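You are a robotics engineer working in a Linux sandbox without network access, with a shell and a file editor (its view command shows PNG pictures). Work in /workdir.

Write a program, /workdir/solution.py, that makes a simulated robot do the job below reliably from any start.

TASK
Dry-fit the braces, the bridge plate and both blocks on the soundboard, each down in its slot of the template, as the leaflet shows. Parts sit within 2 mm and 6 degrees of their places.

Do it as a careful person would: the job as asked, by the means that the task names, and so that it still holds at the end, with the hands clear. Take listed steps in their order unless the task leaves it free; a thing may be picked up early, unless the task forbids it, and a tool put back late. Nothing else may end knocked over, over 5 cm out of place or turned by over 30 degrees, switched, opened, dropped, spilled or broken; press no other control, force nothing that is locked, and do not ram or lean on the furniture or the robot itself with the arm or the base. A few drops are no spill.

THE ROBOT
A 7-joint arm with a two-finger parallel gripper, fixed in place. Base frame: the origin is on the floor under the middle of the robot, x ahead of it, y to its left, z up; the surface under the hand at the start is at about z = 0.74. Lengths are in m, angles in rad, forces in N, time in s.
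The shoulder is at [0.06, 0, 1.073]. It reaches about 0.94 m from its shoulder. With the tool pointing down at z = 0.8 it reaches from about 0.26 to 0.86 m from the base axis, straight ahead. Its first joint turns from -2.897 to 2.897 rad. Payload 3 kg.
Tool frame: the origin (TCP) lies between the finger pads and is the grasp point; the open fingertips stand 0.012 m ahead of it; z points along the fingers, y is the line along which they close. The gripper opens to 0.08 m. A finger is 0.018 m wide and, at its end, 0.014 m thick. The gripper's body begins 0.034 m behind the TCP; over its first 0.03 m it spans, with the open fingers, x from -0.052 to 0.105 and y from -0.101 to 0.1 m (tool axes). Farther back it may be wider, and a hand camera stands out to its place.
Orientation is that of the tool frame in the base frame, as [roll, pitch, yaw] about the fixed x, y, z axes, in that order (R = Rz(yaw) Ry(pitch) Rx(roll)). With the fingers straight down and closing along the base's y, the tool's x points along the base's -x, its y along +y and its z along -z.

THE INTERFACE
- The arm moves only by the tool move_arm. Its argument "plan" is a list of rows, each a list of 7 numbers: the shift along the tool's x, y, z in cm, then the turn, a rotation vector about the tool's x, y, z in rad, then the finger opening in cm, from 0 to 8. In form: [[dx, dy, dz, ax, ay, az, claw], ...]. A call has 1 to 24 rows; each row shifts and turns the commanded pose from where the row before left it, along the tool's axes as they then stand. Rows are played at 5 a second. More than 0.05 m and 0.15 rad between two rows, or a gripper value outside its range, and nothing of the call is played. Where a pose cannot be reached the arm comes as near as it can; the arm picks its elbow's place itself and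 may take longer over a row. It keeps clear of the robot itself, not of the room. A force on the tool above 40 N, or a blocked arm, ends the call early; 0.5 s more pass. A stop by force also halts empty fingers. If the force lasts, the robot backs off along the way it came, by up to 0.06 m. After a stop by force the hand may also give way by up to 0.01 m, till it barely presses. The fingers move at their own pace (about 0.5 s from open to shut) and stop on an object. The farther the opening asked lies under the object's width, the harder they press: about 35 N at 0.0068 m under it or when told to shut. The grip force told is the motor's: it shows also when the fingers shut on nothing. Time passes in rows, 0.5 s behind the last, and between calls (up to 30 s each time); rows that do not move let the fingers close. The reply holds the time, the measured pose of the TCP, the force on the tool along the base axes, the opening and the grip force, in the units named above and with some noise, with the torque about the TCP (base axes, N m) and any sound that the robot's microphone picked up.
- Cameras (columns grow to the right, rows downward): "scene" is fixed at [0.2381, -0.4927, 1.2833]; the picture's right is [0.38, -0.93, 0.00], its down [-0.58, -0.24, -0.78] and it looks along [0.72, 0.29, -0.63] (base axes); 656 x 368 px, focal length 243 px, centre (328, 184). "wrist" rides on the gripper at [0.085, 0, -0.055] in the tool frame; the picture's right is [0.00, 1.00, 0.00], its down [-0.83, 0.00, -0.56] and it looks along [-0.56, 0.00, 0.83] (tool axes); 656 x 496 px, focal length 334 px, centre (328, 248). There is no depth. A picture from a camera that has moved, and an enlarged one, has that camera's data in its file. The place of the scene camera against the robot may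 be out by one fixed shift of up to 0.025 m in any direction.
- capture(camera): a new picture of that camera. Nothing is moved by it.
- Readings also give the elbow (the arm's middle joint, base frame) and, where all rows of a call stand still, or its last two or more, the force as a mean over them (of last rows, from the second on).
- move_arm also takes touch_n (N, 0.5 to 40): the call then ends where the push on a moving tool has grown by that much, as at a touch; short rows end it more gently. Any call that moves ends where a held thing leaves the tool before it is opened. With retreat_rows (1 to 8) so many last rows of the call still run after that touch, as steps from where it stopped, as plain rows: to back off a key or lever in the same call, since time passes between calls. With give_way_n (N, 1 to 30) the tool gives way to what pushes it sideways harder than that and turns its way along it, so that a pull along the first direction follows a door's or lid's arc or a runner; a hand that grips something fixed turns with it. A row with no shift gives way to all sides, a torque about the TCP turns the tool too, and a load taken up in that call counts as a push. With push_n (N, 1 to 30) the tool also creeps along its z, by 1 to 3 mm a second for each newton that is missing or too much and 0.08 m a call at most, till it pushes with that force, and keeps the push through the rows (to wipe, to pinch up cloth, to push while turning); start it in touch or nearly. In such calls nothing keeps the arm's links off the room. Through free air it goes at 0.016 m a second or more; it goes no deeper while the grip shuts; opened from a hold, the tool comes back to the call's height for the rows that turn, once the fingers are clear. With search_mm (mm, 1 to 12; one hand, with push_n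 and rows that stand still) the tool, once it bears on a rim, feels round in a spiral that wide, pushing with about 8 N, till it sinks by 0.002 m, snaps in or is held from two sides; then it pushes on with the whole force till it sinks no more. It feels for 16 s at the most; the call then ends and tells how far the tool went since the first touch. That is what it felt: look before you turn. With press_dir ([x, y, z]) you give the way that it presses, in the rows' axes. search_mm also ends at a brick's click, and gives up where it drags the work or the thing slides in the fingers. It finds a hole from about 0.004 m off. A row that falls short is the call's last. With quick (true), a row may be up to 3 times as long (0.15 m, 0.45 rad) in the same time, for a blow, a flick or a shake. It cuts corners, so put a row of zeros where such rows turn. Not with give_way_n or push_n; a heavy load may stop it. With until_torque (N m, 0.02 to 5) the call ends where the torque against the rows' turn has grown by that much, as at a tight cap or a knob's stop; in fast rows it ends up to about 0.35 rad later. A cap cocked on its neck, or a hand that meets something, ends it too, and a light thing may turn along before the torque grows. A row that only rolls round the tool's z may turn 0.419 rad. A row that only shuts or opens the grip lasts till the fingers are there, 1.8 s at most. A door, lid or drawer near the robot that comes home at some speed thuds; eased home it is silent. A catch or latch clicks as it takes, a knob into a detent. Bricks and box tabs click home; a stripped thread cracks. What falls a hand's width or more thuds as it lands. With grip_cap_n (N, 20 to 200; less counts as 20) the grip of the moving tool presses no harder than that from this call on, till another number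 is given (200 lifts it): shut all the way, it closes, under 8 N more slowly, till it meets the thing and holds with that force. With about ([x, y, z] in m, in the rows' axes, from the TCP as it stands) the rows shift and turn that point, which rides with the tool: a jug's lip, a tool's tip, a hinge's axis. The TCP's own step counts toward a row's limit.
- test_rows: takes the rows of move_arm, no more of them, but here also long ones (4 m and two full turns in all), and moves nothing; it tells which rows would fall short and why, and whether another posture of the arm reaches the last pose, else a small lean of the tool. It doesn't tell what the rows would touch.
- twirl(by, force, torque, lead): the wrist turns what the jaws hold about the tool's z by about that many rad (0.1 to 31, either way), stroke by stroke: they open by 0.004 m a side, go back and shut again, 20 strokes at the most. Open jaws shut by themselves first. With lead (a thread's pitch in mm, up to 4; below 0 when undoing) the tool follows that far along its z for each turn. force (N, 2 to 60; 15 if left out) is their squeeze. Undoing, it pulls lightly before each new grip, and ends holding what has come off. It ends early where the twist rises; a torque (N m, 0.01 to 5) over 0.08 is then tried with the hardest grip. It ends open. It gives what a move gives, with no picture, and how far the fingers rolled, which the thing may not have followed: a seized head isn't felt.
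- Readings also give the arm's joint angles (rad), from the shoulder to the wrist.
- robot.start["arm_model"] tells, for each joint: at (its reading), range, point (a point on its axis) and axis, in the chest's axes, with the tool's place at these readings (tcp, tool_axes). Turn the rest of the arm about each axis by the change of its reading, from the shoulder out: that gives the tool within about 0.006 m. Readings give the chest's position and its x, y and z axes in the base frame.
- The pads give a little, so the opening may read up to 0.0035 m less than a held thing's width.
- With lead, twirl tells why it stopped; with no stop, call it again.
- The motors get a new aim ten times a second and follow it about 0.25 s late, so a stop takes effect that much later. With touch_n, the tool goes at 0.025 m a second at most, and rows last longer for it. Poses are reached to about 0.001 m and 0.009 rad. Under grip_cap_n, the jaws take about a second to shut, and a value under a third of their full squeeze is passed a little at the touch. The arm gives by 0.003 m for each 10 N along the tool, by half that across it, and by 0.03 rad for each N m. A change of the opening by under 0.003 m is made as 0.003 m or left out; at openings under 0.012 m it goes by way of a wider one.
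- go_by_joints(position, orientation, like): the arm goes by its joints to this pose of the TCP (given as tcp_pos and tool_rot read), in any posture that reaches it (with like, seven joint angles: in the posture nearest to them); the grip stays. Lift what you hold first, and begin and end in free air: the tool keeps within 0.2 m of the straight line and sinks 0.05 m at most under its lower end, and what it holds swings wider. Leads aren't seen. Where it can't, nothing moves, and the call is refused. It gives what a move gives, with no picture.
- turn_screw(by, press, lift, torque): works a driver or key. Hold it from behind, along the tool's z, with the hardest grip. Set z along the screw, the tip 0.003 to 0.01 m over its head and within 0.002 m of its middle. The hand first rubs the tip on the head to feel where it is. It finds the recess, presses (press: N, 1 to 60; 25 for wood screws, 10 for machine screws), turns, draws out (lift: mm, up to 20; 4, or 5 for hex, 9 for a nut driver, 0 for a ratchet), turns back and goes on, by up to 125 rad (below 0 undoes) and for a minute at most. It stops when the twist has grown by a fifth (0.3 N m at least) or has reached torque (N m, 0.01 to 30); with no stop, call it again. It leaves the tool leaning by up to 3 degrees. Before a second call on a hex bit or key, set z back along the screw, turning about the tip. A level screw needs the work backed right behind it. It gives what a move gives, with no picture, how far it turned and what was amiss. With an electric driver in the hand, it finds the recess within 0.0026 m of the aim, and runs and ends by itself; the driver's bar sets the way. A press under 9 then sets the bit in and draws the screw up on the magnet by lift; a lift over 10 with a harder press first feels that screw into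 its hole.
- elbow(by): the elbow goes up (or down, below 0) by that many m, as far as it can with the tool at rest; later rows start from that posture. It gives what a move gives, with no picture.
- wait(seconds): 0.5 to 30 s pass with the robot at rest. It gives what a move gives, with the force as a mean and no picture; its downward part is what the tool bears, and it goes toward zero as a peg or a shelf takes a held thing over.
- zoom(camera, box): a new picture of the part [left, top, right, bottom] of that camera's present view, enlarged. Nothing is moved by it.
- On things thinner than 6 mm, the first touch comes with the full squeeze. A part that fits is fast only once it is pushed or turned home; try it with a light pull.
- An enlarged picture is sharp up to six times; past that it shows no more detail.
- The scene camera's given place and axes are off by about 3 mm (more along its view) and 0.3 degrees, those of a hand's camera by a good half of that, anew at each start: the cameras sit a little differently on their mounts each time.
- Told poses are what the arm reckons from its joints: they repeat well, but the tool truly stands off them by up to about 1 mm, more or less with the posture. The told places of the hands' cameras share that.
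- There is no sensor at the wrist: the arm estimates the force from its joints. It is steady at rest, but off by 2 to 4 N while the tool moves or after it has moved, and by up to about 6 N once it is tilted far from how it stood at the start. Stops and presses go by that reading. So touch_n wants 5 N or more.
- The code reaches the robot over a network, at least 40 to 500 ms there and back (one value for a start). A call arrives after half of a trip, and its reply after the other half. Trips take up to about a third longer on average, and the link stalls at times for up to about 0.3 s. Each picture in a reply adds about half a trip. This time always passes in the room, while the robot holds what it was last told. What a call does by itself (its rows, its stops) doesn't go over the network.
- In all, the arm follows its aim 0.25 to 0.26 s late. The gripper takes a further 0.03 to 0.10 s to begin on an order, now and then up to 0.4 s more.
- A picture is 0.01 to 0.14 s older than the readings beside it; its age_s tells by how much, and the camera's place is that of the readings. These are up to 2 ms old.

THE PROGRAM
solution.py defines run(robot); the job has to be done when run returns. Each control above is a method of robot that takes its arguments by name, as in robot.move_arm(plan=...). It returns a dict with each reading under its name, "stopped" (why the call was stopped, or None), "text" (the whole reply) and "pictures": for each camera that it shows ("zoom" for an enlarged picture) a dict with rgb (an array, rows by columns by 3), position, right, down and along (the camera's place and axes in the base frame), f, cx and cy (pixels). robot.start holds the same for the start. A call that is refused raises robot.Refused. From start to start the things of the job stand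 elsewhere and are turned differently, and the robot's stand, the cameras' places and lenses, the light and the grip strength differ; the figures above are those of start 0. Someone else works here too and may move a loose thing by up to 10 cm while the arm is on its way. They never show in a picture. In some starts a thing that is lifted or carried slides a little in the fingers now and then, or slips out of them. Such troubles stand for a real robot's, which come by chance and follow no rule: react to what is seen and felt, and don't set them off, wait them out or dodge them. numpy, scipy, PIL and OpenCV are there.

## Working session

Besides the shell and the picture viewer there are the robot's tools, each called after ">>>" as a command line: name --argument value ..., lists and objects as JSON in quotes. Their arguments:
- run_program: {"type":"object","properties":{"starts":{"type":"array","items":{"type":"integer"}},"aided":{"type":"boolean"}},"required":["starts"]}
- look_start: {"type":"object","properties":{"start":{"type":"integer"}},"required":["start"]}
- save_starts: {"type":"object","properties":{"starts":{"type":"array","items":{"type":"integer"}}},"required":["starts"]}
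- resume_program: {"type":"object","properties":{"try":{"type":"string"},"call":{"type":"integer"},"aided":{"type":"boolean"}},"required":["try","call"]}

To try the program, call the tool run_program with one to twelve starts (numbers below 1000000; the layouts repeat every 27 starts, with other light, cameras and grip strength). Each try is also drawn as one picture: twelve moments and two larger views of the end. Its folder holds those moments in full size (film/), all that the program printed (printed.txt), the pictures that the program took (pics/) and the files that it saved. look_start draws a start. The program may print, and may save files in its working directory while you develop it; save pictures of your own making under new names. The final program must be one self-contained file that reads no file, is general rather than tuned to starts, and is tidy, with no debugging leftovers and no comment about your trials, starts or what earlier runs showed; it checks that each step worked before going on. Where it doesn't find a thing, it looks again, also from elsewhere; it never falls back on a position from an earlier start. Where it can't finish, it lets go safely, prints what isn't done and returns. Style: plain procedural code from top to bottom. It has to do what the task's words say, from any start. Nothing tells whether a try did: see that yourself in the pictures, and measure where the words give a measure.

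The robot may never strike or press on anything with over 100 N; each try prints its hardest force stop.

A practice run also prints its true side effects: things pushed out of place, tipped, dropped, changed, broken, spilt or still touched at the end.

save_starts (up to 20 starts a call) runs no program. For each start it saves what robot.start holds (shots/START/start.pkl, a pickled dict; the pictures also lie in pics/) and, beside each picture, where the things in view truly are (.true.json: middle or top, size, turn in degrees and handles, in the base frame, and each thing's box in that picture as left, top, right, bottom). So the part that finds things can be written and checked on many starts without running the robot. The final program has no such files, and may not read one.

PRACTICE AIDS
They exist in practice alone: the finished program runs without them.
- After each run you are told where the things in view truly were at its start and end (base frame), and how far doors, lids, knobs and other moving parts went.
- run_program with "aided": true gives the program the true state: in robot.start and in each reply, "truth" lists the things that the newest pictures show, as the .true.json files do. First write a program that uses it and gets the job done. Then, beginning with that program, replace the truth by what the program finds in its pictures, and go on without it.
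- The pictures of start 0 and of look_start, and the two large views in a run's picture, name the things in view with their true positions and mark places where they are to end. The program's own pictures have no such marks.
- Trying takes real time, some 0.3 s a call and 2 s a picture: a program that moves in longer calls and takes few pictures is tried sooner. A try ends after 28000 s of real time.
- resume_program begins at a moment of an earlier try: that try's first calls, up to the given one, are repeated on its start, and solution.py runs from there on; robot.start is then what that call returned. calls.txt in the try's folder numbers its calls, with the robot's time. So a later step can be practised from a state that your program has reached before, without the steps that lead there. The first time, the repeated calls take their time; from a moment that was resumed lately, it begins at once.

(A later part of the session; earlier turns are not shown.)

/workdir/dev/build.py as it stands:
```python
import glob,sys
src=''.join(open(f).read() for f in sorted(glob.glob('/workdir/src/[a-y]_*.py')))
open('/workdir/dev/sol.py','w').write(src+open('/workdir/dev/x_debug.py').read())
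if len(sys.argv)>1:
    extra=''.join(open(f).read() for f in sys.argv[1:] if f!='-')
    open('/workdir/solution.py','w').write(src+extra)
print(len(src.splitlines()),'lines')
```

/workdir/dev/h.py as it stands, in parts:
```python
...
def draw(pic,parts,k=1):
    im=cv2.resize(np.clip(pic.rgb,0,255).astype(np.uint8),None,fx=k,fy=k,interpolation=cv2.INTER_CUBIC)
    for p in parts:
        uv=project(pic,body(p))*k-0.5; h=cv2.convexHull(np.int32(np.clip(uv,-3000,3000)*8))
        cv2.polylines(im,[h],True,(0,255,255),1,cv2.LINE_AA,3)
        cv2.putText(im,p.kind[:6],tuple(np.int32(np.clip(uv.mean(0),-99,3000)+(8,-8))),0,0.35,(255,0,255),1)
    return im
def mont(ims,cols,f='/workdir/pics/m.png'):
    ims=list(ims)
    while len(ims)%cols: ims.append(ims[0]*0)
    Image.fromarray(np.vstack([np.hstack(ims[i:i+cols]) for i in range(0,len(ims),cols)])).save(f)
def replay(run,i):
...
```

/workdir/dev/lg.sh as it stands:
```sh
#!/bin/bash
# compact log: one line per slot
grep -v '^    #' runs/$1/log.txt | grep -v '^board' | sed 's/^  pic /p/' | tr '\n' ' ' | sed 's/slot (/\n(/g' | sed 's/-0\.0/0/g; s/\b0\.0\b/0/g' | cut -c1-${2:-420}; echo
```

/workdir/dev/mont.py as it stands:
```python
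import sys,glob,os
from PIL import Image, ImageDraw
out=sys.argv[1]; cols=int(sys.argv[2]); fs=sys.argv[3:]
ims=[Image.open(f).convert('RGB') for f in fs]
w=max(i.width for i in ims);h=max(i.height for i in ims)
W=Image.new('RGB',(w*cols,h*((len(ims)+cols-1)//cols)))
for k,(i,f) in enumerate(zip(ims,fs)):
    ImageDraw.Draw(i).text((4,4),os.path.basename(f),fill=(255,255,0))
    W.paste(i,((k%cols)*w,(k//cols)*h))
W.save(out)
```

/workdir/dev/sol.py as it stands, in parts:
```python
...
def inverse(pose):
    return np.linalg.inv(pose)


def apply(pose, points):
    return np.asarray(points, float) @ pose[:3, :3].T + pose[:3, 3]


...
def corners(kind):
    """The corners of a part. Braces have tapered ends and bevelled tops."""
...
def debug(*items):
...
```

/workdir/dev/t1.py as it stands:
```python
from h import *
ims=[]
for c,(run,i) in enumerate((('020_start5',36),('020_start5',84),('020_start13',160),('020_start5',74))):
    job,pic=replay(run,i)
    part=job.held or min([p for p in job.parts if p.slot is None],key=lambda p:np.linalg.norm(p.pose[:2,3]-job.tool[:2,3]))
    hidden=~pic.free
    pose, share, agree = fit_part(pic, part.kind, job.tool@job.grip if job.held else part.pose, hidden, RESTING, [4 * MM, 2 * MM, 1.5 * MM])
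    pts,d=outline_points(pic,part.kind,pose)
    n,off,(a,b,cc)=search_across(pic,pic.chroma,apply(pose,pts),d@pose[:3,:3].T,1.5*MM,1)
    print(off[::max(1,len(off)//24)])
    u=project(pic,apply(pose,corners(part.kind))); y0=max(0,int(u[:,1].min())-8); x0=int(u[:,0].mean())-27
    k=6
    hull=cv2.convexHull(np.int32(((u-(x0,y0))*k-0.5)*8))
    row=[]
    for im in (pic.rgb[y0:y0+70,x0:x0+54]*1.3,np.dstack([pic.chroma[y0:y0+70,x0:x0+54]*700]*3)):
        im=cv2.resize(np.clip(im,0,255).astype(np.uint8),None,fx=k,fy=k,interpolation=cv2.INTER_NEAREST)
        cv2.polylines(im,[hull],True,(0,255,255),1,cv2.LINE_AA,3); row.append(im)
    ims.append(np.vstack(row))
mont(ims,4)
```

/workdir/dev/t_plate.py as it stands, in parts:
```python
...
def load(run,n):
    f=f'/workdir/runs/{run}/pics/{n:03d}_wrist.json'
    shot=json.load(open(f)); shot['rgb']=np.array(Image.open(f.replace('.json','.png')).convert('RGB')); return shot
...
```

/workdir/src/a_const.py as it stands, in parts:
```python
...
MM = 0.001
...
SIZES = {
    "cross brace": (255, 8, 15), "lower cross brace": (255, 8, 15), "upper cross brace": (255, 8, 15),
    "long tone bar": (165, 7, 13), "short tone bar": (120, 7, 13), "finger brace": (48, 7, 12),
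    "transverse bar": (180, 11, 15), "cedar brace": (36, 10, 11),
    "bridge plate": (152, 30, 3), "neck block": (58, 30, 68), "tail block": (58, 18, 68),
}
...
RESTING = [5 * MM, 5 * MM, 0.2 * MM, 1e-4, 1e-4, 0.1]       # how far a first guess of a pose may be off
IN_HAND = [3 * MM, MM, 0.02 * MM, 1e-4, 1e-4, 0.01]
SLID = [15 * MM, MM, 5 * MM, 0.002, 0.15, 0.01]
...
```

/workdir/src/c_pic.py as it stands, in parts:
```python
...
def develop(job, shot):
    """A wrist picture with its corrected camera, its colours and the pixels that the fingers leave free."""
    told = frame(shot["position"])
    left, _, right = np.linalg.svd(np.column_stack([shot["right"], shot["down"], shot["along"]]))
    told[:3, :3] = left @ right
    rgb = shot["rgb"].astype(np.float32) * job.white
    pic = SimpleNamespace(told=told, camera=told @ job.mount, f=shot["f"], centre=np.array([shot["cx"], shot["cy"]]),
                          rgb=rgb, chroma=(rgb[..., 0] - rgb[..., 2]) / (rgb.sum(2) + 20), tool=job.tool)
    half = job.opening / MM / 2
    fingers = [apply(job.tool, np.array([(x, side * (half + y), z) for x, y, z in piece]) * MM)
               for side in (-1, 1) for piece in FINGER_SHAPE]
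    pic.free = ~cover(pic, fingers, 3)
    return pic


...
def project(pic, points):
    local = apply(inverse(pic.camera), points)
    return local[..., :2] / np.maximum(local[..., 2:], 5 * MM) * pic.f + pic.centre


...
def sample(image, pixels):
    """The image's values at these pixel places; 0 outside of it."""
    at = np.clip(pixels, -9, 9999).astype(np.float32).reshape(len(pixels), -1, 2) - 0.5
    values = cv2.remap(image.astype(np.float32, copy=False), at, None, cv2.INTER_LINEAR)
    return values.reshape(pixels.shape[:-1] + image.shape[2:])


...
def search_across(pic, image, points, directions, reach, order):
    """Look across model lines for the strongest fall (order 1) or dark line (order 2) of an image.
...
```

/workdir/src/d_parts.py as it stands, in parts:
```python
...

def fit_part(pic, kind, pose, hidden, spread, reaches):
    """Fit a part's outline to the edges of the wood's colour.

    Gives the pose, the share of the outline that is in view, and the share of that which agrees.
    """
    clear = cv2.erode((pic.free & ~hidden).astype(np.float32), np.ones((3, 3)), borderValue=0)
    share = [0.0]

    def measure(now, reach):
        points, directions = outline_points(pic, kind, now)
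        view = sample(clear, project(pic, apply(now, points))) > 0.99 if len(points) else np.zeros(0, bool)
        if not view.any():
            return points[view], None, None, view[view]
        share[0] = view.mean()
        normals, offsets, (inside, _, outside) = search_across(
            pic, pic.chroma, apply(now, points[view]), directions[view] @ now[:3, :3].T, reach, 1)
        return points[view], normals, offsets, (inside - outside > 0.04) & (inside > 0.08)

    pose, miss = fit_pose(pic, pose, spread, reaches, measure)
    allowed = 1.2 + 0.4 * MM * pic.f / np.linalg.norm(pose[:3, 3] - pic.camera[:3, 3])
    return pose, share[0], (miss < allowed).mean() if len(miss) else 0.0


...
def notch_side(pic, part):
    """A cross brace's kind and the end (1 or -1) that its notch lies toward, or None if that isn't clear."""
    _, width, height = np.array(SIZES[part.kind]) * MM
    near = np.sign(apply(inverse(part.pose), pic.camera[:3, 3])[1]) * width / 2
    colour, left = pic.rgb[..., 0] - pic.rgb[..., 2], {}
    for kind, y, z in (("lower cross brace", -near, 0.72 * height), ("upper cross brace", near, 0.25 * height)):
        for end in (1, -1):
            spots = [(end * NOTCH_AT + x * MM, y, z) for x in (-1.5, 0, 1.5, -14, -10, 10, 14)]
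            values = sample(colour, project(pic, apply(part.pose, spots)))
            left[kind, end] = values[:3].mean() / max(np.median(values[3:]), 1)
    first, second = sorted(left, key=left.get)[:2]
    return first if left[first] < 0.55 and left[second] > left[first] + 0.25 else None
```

View /workdir/pics/m.png

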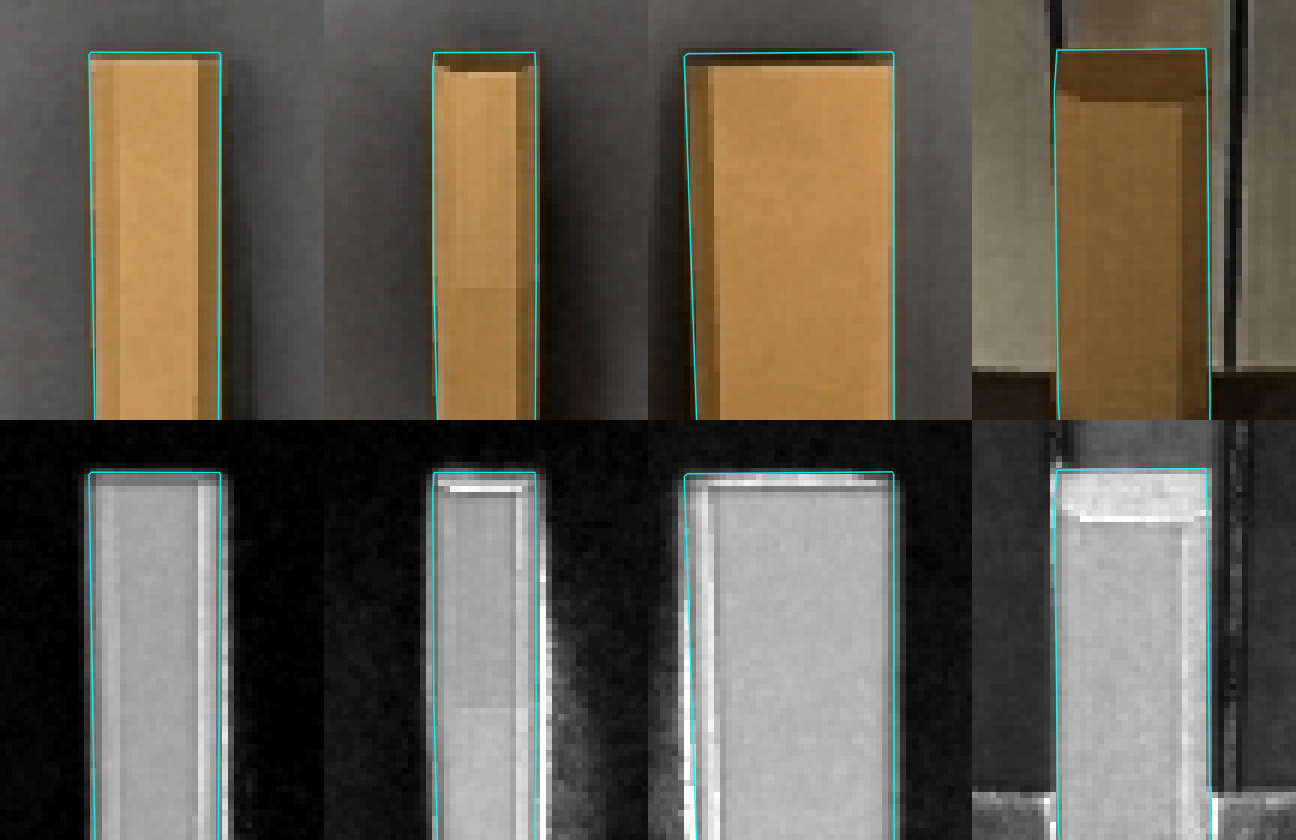

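```bash
cd /workdir && python3 - <<'E'
p='src/d_parts.py'; s=open(p).read()
s=s.replace('''def fit_part(pic, kind''','''def wood_edges(pic, points, directions, reach):
    """Where the wood ends across these outline points: the normals, the offsets, and whether it ends there at all."""
    normals, offsets, (inside, _, outside) = search_across(pic, pic.chroma, points, directions, reach, 1)
    # Colour bleeds into shadows, so the edge is set where the wood's share of the light is half.
    at = project(pic, points)[:, None] + (offsets[:, None] + np.arange(-3, 3.1, 0.5))[..., None] * normals[:, None]
    wood = (sample(pic.chroma, at) - outside[:, None]) * sample(pic.light, at)
    offsets += np.clip(wood / np.maximum(wood[:, :1], 1), 0, 1).sum(1) / 2 - 3.25
    return normals, offsets, (inside - outside > 0.04) & (inside > 0.08)


def fit_part(pic, kind''')
s=s.replace('''        normals, offsets, (inside, _, outside) = search_across(
            pic, pic.chroma, apply(now, points[view]), directions[view] @ now[:3, :3].T, reach, 1)
        return points[view], normals, offsets, (inside - outside > 0.04) & (inside > 0.08)
''','''        return points[view], *wood_edges(pic, apply(now, points[view]), directions[view] @ now[:3, :3].T, reach)
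''')
open(p,'w').write(s)
p='src/c_pic.py'; s=open(p).read()
s=s.replace('''    pic = SimpleNamespace(told=told''','''    light = cv2.GaussianBlur(rgb.sum(2), (0, 0), 0.8) + 20
    pic = SimpleNamespace(told=told''')
s=s.replace("rgb=rgb, chroma=(rgb[..., 0] - rgb[..., 2]) / (rgb.sum(2) + 20), tool=job.tool)","rgb=rgb, light=light, chroma=(rgb[..., 0] - rgb[..., 2]) / light, tool=job.tool)")
open(p,'w').write(s)
p='dev/t1.py'; s=open(p).read()
s=s.replace("n,off,(a,b,cc)=search_across(pic,pic.chroma,apply(pose,pts),d@pose[:3,:3].T,1.5*MM,1)","n,off,f=wood_edges(pic,apply(pose,pts),d@pose[:3,:3].T,1.5*MM); print(agree)")
open(p,'w').write(s)
E
python3 dev/build.py; cd dev; python3 t1.py
cat > t2.py <<'E'
from h import *
# best side views of each kind, rectified on the near flank
best={}
for run in ('020_start5','020_start3','020_start13'):
    L=pickle.load(open(f'/workdir/runs/{run}/log.pkl','rb'))
    for i,l in enumerate(L):
        cam=l['told']@l['mount']
        for j,p in enumerate(l['parts']):
            if p['held'] or p['kind']=='cross brace' or 'block' in p['kind'] or 'plate' in p['kind']: continue
            e=apply(inverse(p['pose']),cam[:3,3]); loc=apply(inverse(cam),apply(p['pose'],corners(p['kind'])))
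            if loc[:,2].min()<0.02: continue
            uv=loc[:,:2]/loc[:,2:]*334+(328,248)
            if uv.min()<5 or uv[:,0].max()>650 or uv[:,1].max()>335: continue
            sc=abs(e[1])/np.linalg.norm(e)**2
            best.setdefault(p['kind'],[]).append((sc,run,i,j))
ims=[]
for kind,l in best.items():
    for sc,run,i,j in sorted(l)[::-1][:1]:
        job,pic=replay(run,i); p=job.parts[j]
        pose,sh,ag=fit_part(pic,kind,p.pose,~pic.free,RESTING,[4*MM,2*MM,MM])
        Ln,W,H=SIZES[kind]; k=min(16,1300/(Ln+8)); side=np.sign(apply(inverse(pose),pic.camera[:3,3])[1])
        xs,zs=np.meshgrid((np.arange(1300)-650)/k,np.arange(H+7,-3,-1/k))
        im=np.clip(sample(pic.rgb,project(pic,apply(pose,np.dstack([xs,0*xs+side*W/2,zs])*MM)))*1.6,0,255).astype(np.uint8).copy()
        c=corners(kind)/MM; c=c[np.abs(c[:,1]-W/2)<0.01]
        cv2.polylines(im,[cv2.convexHull(np.int32(np.c_[c[:,0]*k+650,(H+7-c[:,2])*k]*8))],True,(0,255,255),1,cv2.LINE_AA,3)
        cv2.putText(im,f'{kind} {sc:.1f} {ag:.2f}',(5,15),0,0.5,(255,255,0)); ims.append(im)
mont(ims,1)
E
python3 t2.py
```

```text
1056 lines
1.0
[ 0.1  0.4  0.7  0.8  0.8  0.4  0.4  1.1  0.6  0.8  0.8  0.3 -0.2  0.3  0.4  0.4  0.4  0.6  0.4  0.3  0.4  0.4  0.3  0.2  0.4 -0.1]
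1.0
[ 1.3  1.1  0.9  0.8  0.8  0.5  0.1 -0.4 -0.9 -0.7  0.1  0.3  0.3  0.5  0.4  0.3  0.5  0.7  0.7  0.6  0.5  0.4  0.  -0.9  0.4  0.4  0.7  1.   1.3]
0.961352657004831
[ 0.4 -0.   0.3  0.3  0.1  0.2  0.1 -2.5 -0.2 -0.3  0.3  1.   0.8  1.   0.5  0.8  0.7  0.8  0.6 -0.3  0.1  0.6  0.4  0.4  0.5  0.4]
1.0
[ 0.4  0.1  0.3  0.   0.   0.7 -1.3 -4.3 -5.  -5.4 -0.8 -1.3 -0.9  0.3 -1.1 -0.   0.1 -5.  -4.9 -4.7 -0.5  0.7  0.4  0.1  0.1  0.3  0.4  0.4 -0.   0.2  0.8]
```

View /workdir/pics/m.png

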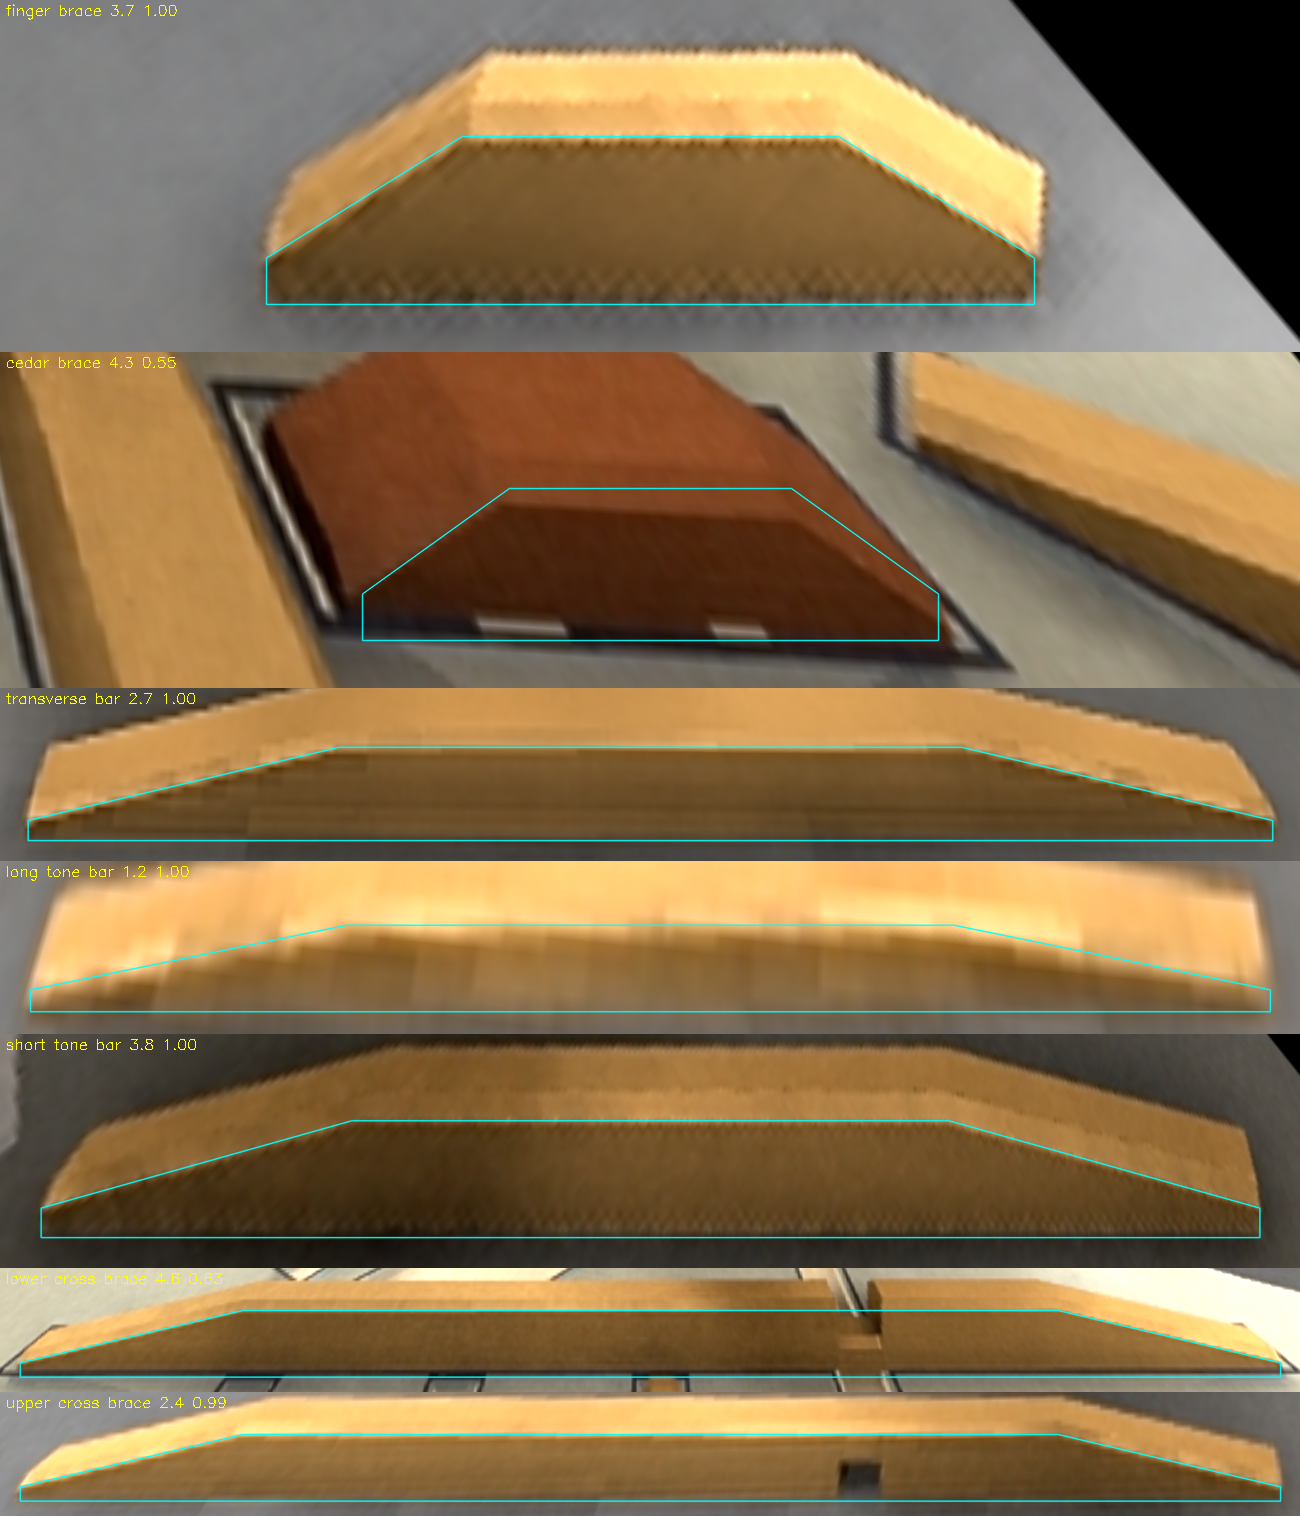

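```bash
cd /workdir/dev && cat > t1.py <<'E'
from h import *
ims=[]
for c,(run,i) in enumerate((('020_start13',141),('020_start13',155),('020_start5',71),('020_start5',93))):
    job,pic=replay(run,i)
    part=job.held; hidden=np.zeros_like(pic.free); p0=job.tool@job.grip
    a=fit_part(pic, part.kind,p0, hidden, IN_HAND, np.array([3,2,1,1])*MM)
    b=fit_part(pic, part.kind,p0, hidden, SLID, np.array([3,2,1,1])*MM)
    debug(inverse(p0)@a[0],a[1:],inverse(p0)@b[0],b[1:])
    k=4; x0,y0=288,225
    im=pic.rgb*1.5; im[~pic.free]=im[~pic.free]*0.8+(0,0,40)
    im=cv2.resize(np.clip(im[y0:y0+200,x0:x0+80],0,255).astype(np.uint8),None,fx=k,fy=k,interpolation=cv2.INTER_NEAREST)
    for pose,col in ((a[0],(0,255,255)),(b[0],(255,0,255))):
        u=project(pic,apply(pose,corners(part.kind)))
        cv2.polylines(im,[cv2.convexHull(np.int32(((u-(x0,y0))*k-0.5)*8))],True,col,1,cv2.LINE_AA,3)
    ims.append(im)
mont(ims,4)
E
python3 t1.py
```

```text
[0.2 0.1 -0.0 | 0.0 0.0 0.0] (np.float64(0.425531914893617), np.float64(1.0)) [-0.3 0.1 0.3 | 0.0 0.6 -0.0] (np.float64(0.425531914893617), np.float64(1.0))
[0.2 -0.4 -0.0 | -0.0 0.0 -0.1] (np.float64(0.4148936170212766), np.float64(1.0)) [-3.0 -0.3 2.4 | 0.0 3.5 -0.2] (np.float64(0.4222222222222222), np.float64(1.0))
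[-0.3 0.0 -0.0 | 0.0 0.0 -0.0] (np.float64(0.43617021276595747), np.float64(1.0)) [-2.3 0.1 1.6 | 0.0 2.2 -0.2] (np.float64(0.42391304347826086), np.float64(1.0))
[-0.7 -0.5 0.0 | 0.0 -0.0 -0.1] (np.float64(0.43617021276595747), np.float64(0.8536585365853658)) [2.7 -0.6 2.6 | 0.0 -3.4 -0.0] (np.float64(0.4111111111111111), np.float64(0.8918918918918919))
```

View /workdir/pics/m.png

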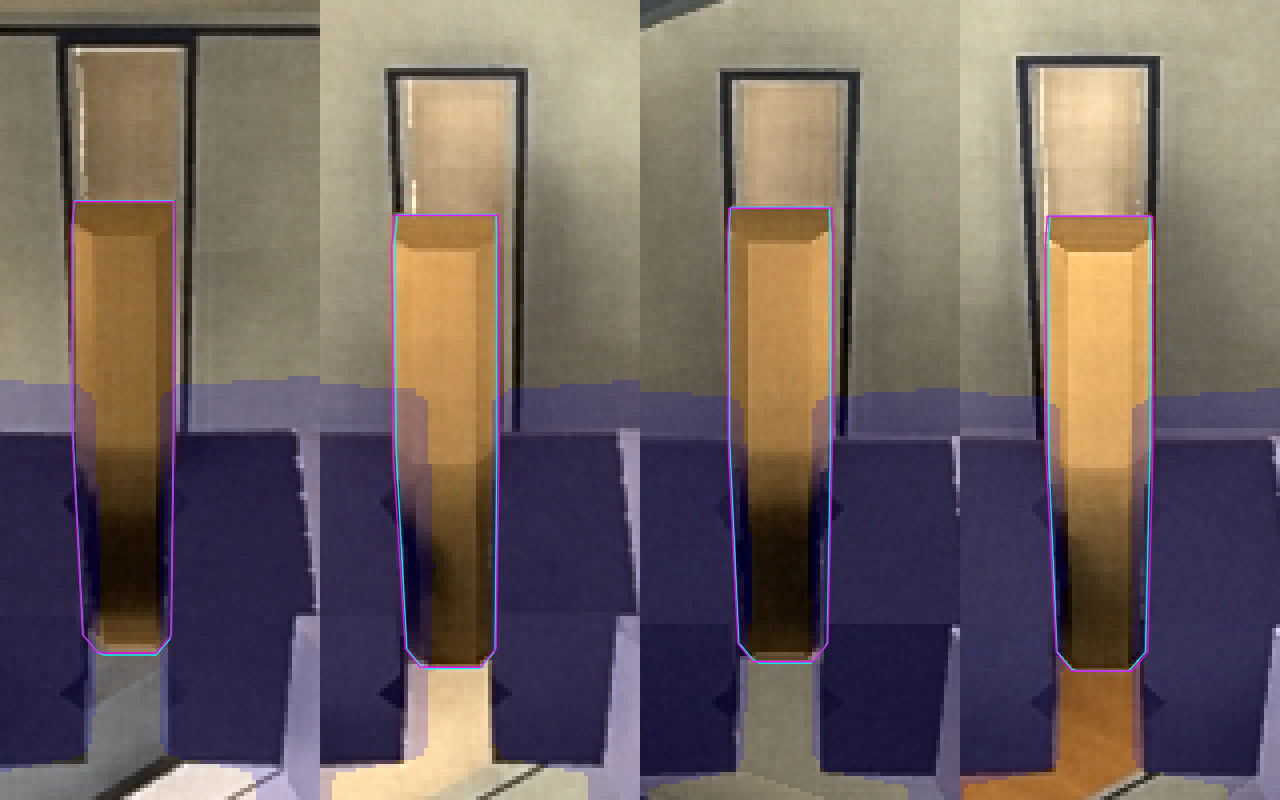

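```bash
cd /workdir && grep -A42 "pic 92" runs/020_start5/log.txt | cut -c1-150 | grep -v ^board; echo ======; dev/lg.sh 020_start3 2000 | grep "79.55, 33.59, 45" | sed 's/.*True p//' ; echo =====; grep -B1 -A6 "pic 6$" runs/020_start13/log.txt | cut -c1-170; grep -B1 -A8 "pic 184$" runs/020_start13/log.txt | cut -c1-170
```

```text
  pic 92
    #316 t=818.9 move 4 {'touch_n': 8} -> [ 578.  -343.7  776.1] op=14.8 g=0 F=[ 0. -2.  1.]  
    #317 t=821.6 move 10 {'touch_n': 8} -> [ 578.5 -343.   756.6] op=14.8 g=0 F=[ 1. -1. -1.]  
    #318 t=823.1 move 1  -> [ 578.5 -343.   756.7] op=6.4 g=31 F=[ 1. -1. -1.]  
    #319 t=824.6 move 4  -> [ 578.5 -343.3  781.9] op=6.4 g=31 F=[ 1. -1. -2.]  
    #320 t=827.9 move 12  -> [585.3 -50.2 796.2] op=6.4 g=31 F=[ 0. -3. -1.]  
  pic 93
free [4.5 -0.7 6.8 | -0.0 1.3 -0.2] 0.86
held [4.3 -0.7 9.5 | 0.0 9.2 -0.2] 0.93
    #322 t=829.8 move 4  -> [590.3 -47.1 786.5] op=6.4 g=31 F=[-0. -3. -0.]  
  pic 94
free [-0.3 -0.4 -0.8 | -0.0 0.8 -0.2] 0.79
held not found [1.1 -0.4 7.5 | -0.0 23.2 -0.2] 0.53
    #324 t=831.5 move 3  -> [589.4 -47.2 783.8] op=6.4 g=31 F=[ 1. -2.  1.]  
    #325 t=833.0 move 20 {'touch_n': 8} -> [589.4 -47.2 783.7] op=6.4 g=31 F=[-0. -3.  1.] STOP stopped in row 4: the force on the tool changed by as 
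down [-0.0 -0.2 16.4 | 0.0 -0.0 0.1] 16.43
    #326 t=834.6 move 4  -> [590.1 -47.  786.5] op=6.4 g=32 F=[ 0. -3.  0.]  
  pic 95
free [-0.3 -0.3 -1.1 | 0.0 0.1 0.0] 0.82
held not found [1.2 -0.6 7.2 | 0.0 22.1 0.4] 0.53
    #328 t=836.3 move 3  -> [589.5 -47.9 783.6] op=6.4 g=31 F=[-1. -3.  2.]  
    #329 t=838.1 move 20 {'touch_n': 8} -> [589.8 -47.6 783.6] op=6.4 g=31 F=[-1. -2.  1.] STOP stopped in row 5: the force on the tool changed by as 
down [0.1 0.1 16.2 | 0.0 -0.0 0.1] 16.20
    #330 t=839.8 move 4  -> [590.1 -47.8 786.6] op=6.4 g=31 F=[ 0. -1.  0.]  
  pic 96
free [1.9 -0.2 2.1 | -0.0 -1.6 -0.2] 0.79
held not found [2.3 -0.3 9.1 | -0.0 19.5 0.1] 0.53
    #332 t=841.5 move 3  -> [590.3 -47.4 783.6] op=6.4 g=31 F=[-2. -2.  2.]  
    #333 t=843.3 move 20 {'touch_n': 8} -> [589.9 -47.3 783.3] op=6.4 g=31 F=[-1. -2. -0.] STOP stopped in row 5: the force on the tool changed by as 
down [-0.2 -0.0 15.9 | -0.0 0.2 0.0] 15.97
FAILED
  pic 97
    #335 t=845.0 move 1  -> [590.1 -47.3 783.3] op=14.0 g=0 F=[-1. -2. -1.]  
    #336 t=846.1 move 2  -> [589.3 -47.1 842.9] op=14.0 g=0 F=[ 1. -2. -1.]  
    #337 t=847.4 move 1  -> [589.6 -47.3 842.8] op=79.6 g=0 F=[ 1. -2. -1.]  
  pic 98
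    #339 t=851.1 move 13  -> [662.3 -84.9 971.2] op=79.6 g=0 F=[ 0. -2. -1.]  
  pic 99
cpu 113 s
======
95 p96 free [-6.5 0 6.2 | 0 4.3 0.1] 0.89 held [-5.7 0 10.6 | 0 -9.4 0.2] 0.97 p97 free [0.6 0.2 -0.6 | 0 -0.5 -0.1] 0.82 held not found [-0.5 0.2 7.3 | 0 -22.3 0] 0.51 down [0.3 0 16.9 | -0.1 -0.2 -0.1] 16.96 p98 free [-0.4 -0.2 0 | 0 -0.9 -0.2] 0.82 held not found [-1.5 -0.2 7.7 | 0 -23.5 -0.2] 0.53 down [-0.4 -0.3 17.0 | -0.2 -0.1 0.1] 17.01 p99 free [-1.1 0 1.4 | 0 0.1 0.1] 0.87 held not found [-10.5 -0.3 12.4 | 0 -30.0 0] 0.57 down [0.3 0.1 17.1 | 0 0 0.2] 17.11 FAILED p100 p101 p102 cpu 111 s 
=====
    #31 t=87.4 move 4  -> [ 755.9 -487.7  819.5] op=49.6 g=0 F=[ 1.  2. -2.]  
  pic 6
    #33 t=91.4 move 4 {'touch_n': 8} -> [ 755.6 -487.   783.8] op=49.6 g=0 F=[3. 1. 1.]  
    #34 t=94.2 move 10 {'touch_n': 8} -> [ 755.5 -487.   763.8] op=49.6 g=0 F=[ 2.  1. -1.]  
    #35 t=95.6 move 1  -> [ 755.7 -486.8  765.1] op=0.0 g=29 F=[ 1.  1. -0.]  
    #36 t=97.0 move 1  -> [ 755.6 -486.8  765.3] op=48.8 g=0 F=[ 1.  0. -0.]  
    #37 t=98.2 move 2  -> [ 755.2 -486.3  819.1] op=48.8 g=0 F=[ 2. -1. -0.]  
pick failed 0.05
    #558 t=1590.8 move 14  -> [ 443.  -456.6  811.4] op=18.5 g=0 F=[2. 0. 1.]  
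  pic 184
    #560 t=1594.7 move 4 {'touch_n': 8} -> [ 444.2 -454.   776.5] op=18.5 g=0 F=[ 1. -0. -0.]  
    #561 t=1597.6 move 10 {'touch_n': 8} -> [ 444.2 -453.9  756.8] op=18.5 g=0 F=[ 0. -0.  0.]  
    #562 t=1598.8 move 1  -> [ 444.3 -453.8  756.9] op=0.0 g=27 F=[ 0. -0.  0.]  
    #563 t=1600.0 move 1  -> [ 444.2 -453.9  756.5] op=18.1 g=0 F=[0. 1. 1.]  
    #564 t=1601.1 move 2  -> [ 444.1 -454.6  811.4] op=18.1 g=0 F=[ 0. -1. -2.]  
pick failed 0.02
FAILED
  pic 185
```

```bash
cd /workdir/dev && cat > t1.py <<'E'
from h import *
ims=[]
for i in (6,7,184,185):
    job,pic=replay('020_start13',i)
    ims.append(draw(pic,job.parts))
mont(ims,2)
E
python3 t1.py
```

```text
(no output)
```

View /workdir/pics/m.png

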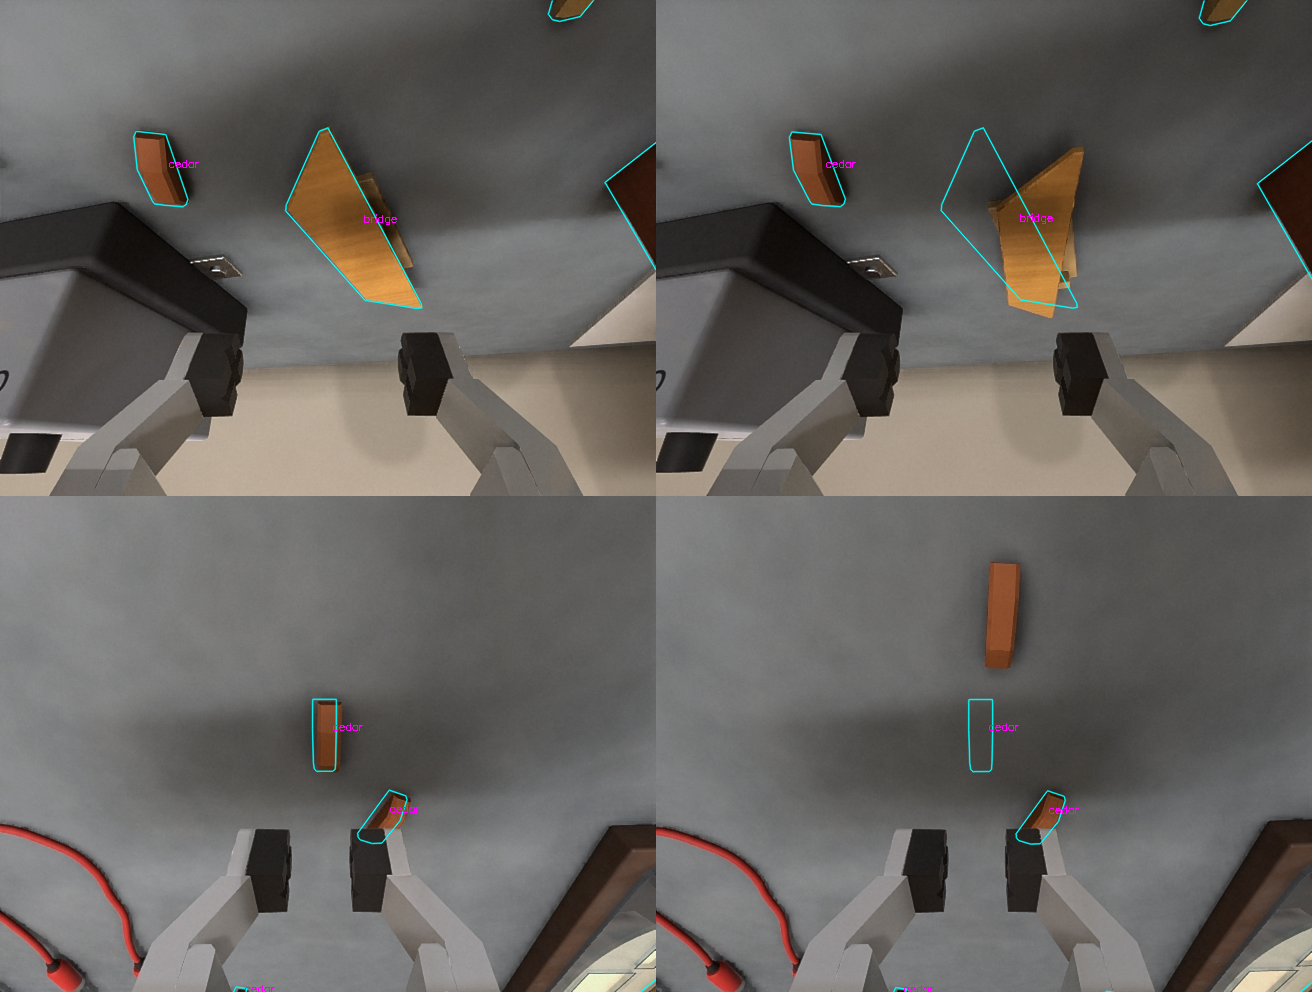

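```bash
cd /workdir && cat > solution.py <<'E'
import numpy as np
def show(r):
    print(r["t"], np.round(r["tcp_pos"],4), r["opening"], r["grip_force"], np.round(r["force"]), (r["stopped"] or "")[:70])
def run(robot):
    robot.capture(camera="wrist")
    for c in (3.6,3.0,2.5):
        show(robot.move_arm(plan=[[0,0,0,0,0,0,c]]))
        robot.capture(camera="wrist")
E
```

```text
(no output)
```

>>> resume_program --try "020_start13" --call 34 --aided true

```text
start 13: the program ran to its end; ended at 100 s after 7 calls; force stops 0; side effects: br plate is still touched; picture: runs/021_start13/film.png
truly, at the start (base frame, m): lower cross brace middle [0.787, 0.198, 0.748], turned 3.0 degrees; upper cross brace middle [0.69, 0.25, 0.747], turned 2.0 degrees; transverse bar middle [0.734, 0.294, 0.747], turned -4.0 degrees; long tone bar middle [0.637, 0.336, 0.746], turned 3.0 degrees; short tone bar middle [0.73, 0.383, 0.746], turned 17.0 degrees; finger brace middle [0.479, -0.326, 0.746], turned 31.0 degrees; finger brace middle [0.571, -0.437, 0.746], turned -16.0 degrees; cedar brace middle [0.496, -0.425, 0.745], turned -26.0 degrees; cedar brace middle [0.443, -0.454, 0.745], turned -3.0 degrees; neck block middle [0.77, -0.347, 0.774], turned -114.0 degrees; tail block middle [0.791, -0.415, 0.774], turned -77.0 degrees; bridge plate middle [0.802, -0.479, 0.755], turned -80.0 degrees
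truly, at the end (base frame, m): finger brace middle [0.479, -0.326, 0.746], turned 31.0 degrees; finger brace middle [0.571, -0.437, 0.746], turned -16.0 degrees; cedar brace middle [0.496, -0.425, 0.745], turned -26.0 degrees; cedar brace middle [0.671, -0.456, 0.745], turned -28.0 degrees; cedar brace middle [0.443, -0.454, 0.745], turned -3.0 degrees; cedar brace middle [0.738, -0.547, 0.745], turned -21.0 degrees; tail block middle [0.393, 0.274, 0.774], turned -90.0 degrees; bridge plate middle [0.802, -0.477, 0.766], turned -77.0 degrees; plate rest middle [0.805, -0.477, 0.746], turned 9.0 degrees; red plug middle [0.682, -0.61, 0.747], turned -90.0 degrees; red plug middle [0.682, -0.68, 0.747], turned -90.0 degrees; red patch lead middle [0.564, -0.645, 0.743]; yellow plug middle [0.682, -0.76, 0.747], turned -90.0 degrees; yellow plug middle [0.682, -0.83, 0.747], turned -90.0 degrees; yellow patch lead middle [0.564, -0.794, 0.743]; leaflet middle [0.954, -0.096, 0.873], turned -87.0 degrees
95.7 [ 0.7557 -0.487   0.7651] 0.0366 0.3 [ 2.  2. -1.] 
97.9 [ 0.7552 -0.4872  0.7669] 0.03 0.1 [ 1. -2.  0.] stopped in row 1: the held thing left the tool; the commanded pose is 
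99.5 [ 0.7553 -0.4873  0.767 ] 0.0248 0.0 [ 1. -2. -1.]
```

```bash
cd /workdir && python3 dev/mont.py pics/m.png 2 $(ls runs/021_start13/pics/*wrist.png | tail -4) && echo ok
```

```text
ok
```

View /workdir/pics/m.png

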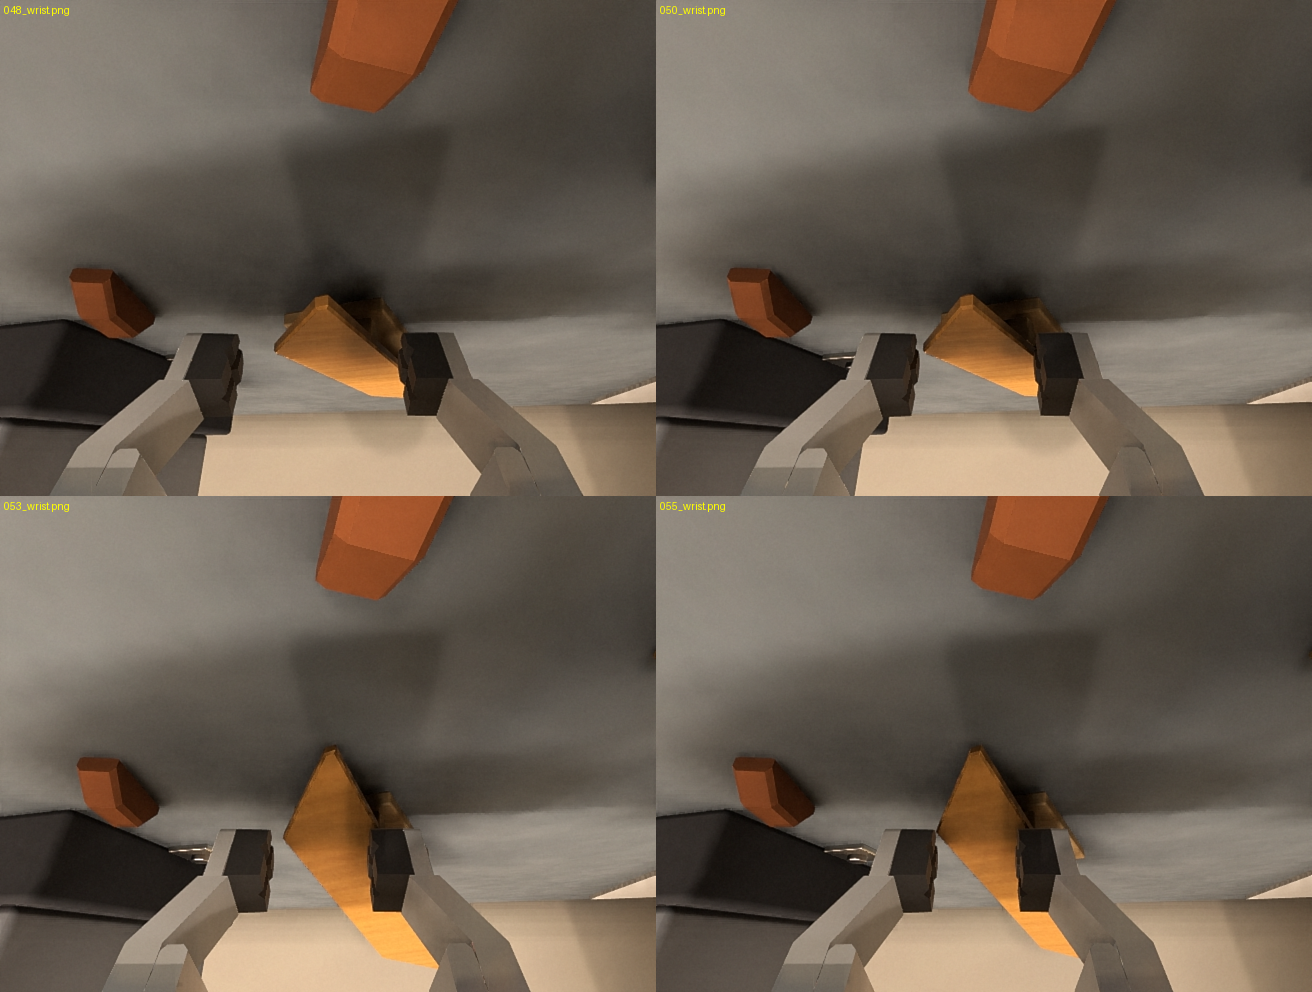

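```bash
cd /workdir && ls runs | tail -5
```

```text
019_start5
020_start13
020_start3
020_start5
021_start13
```

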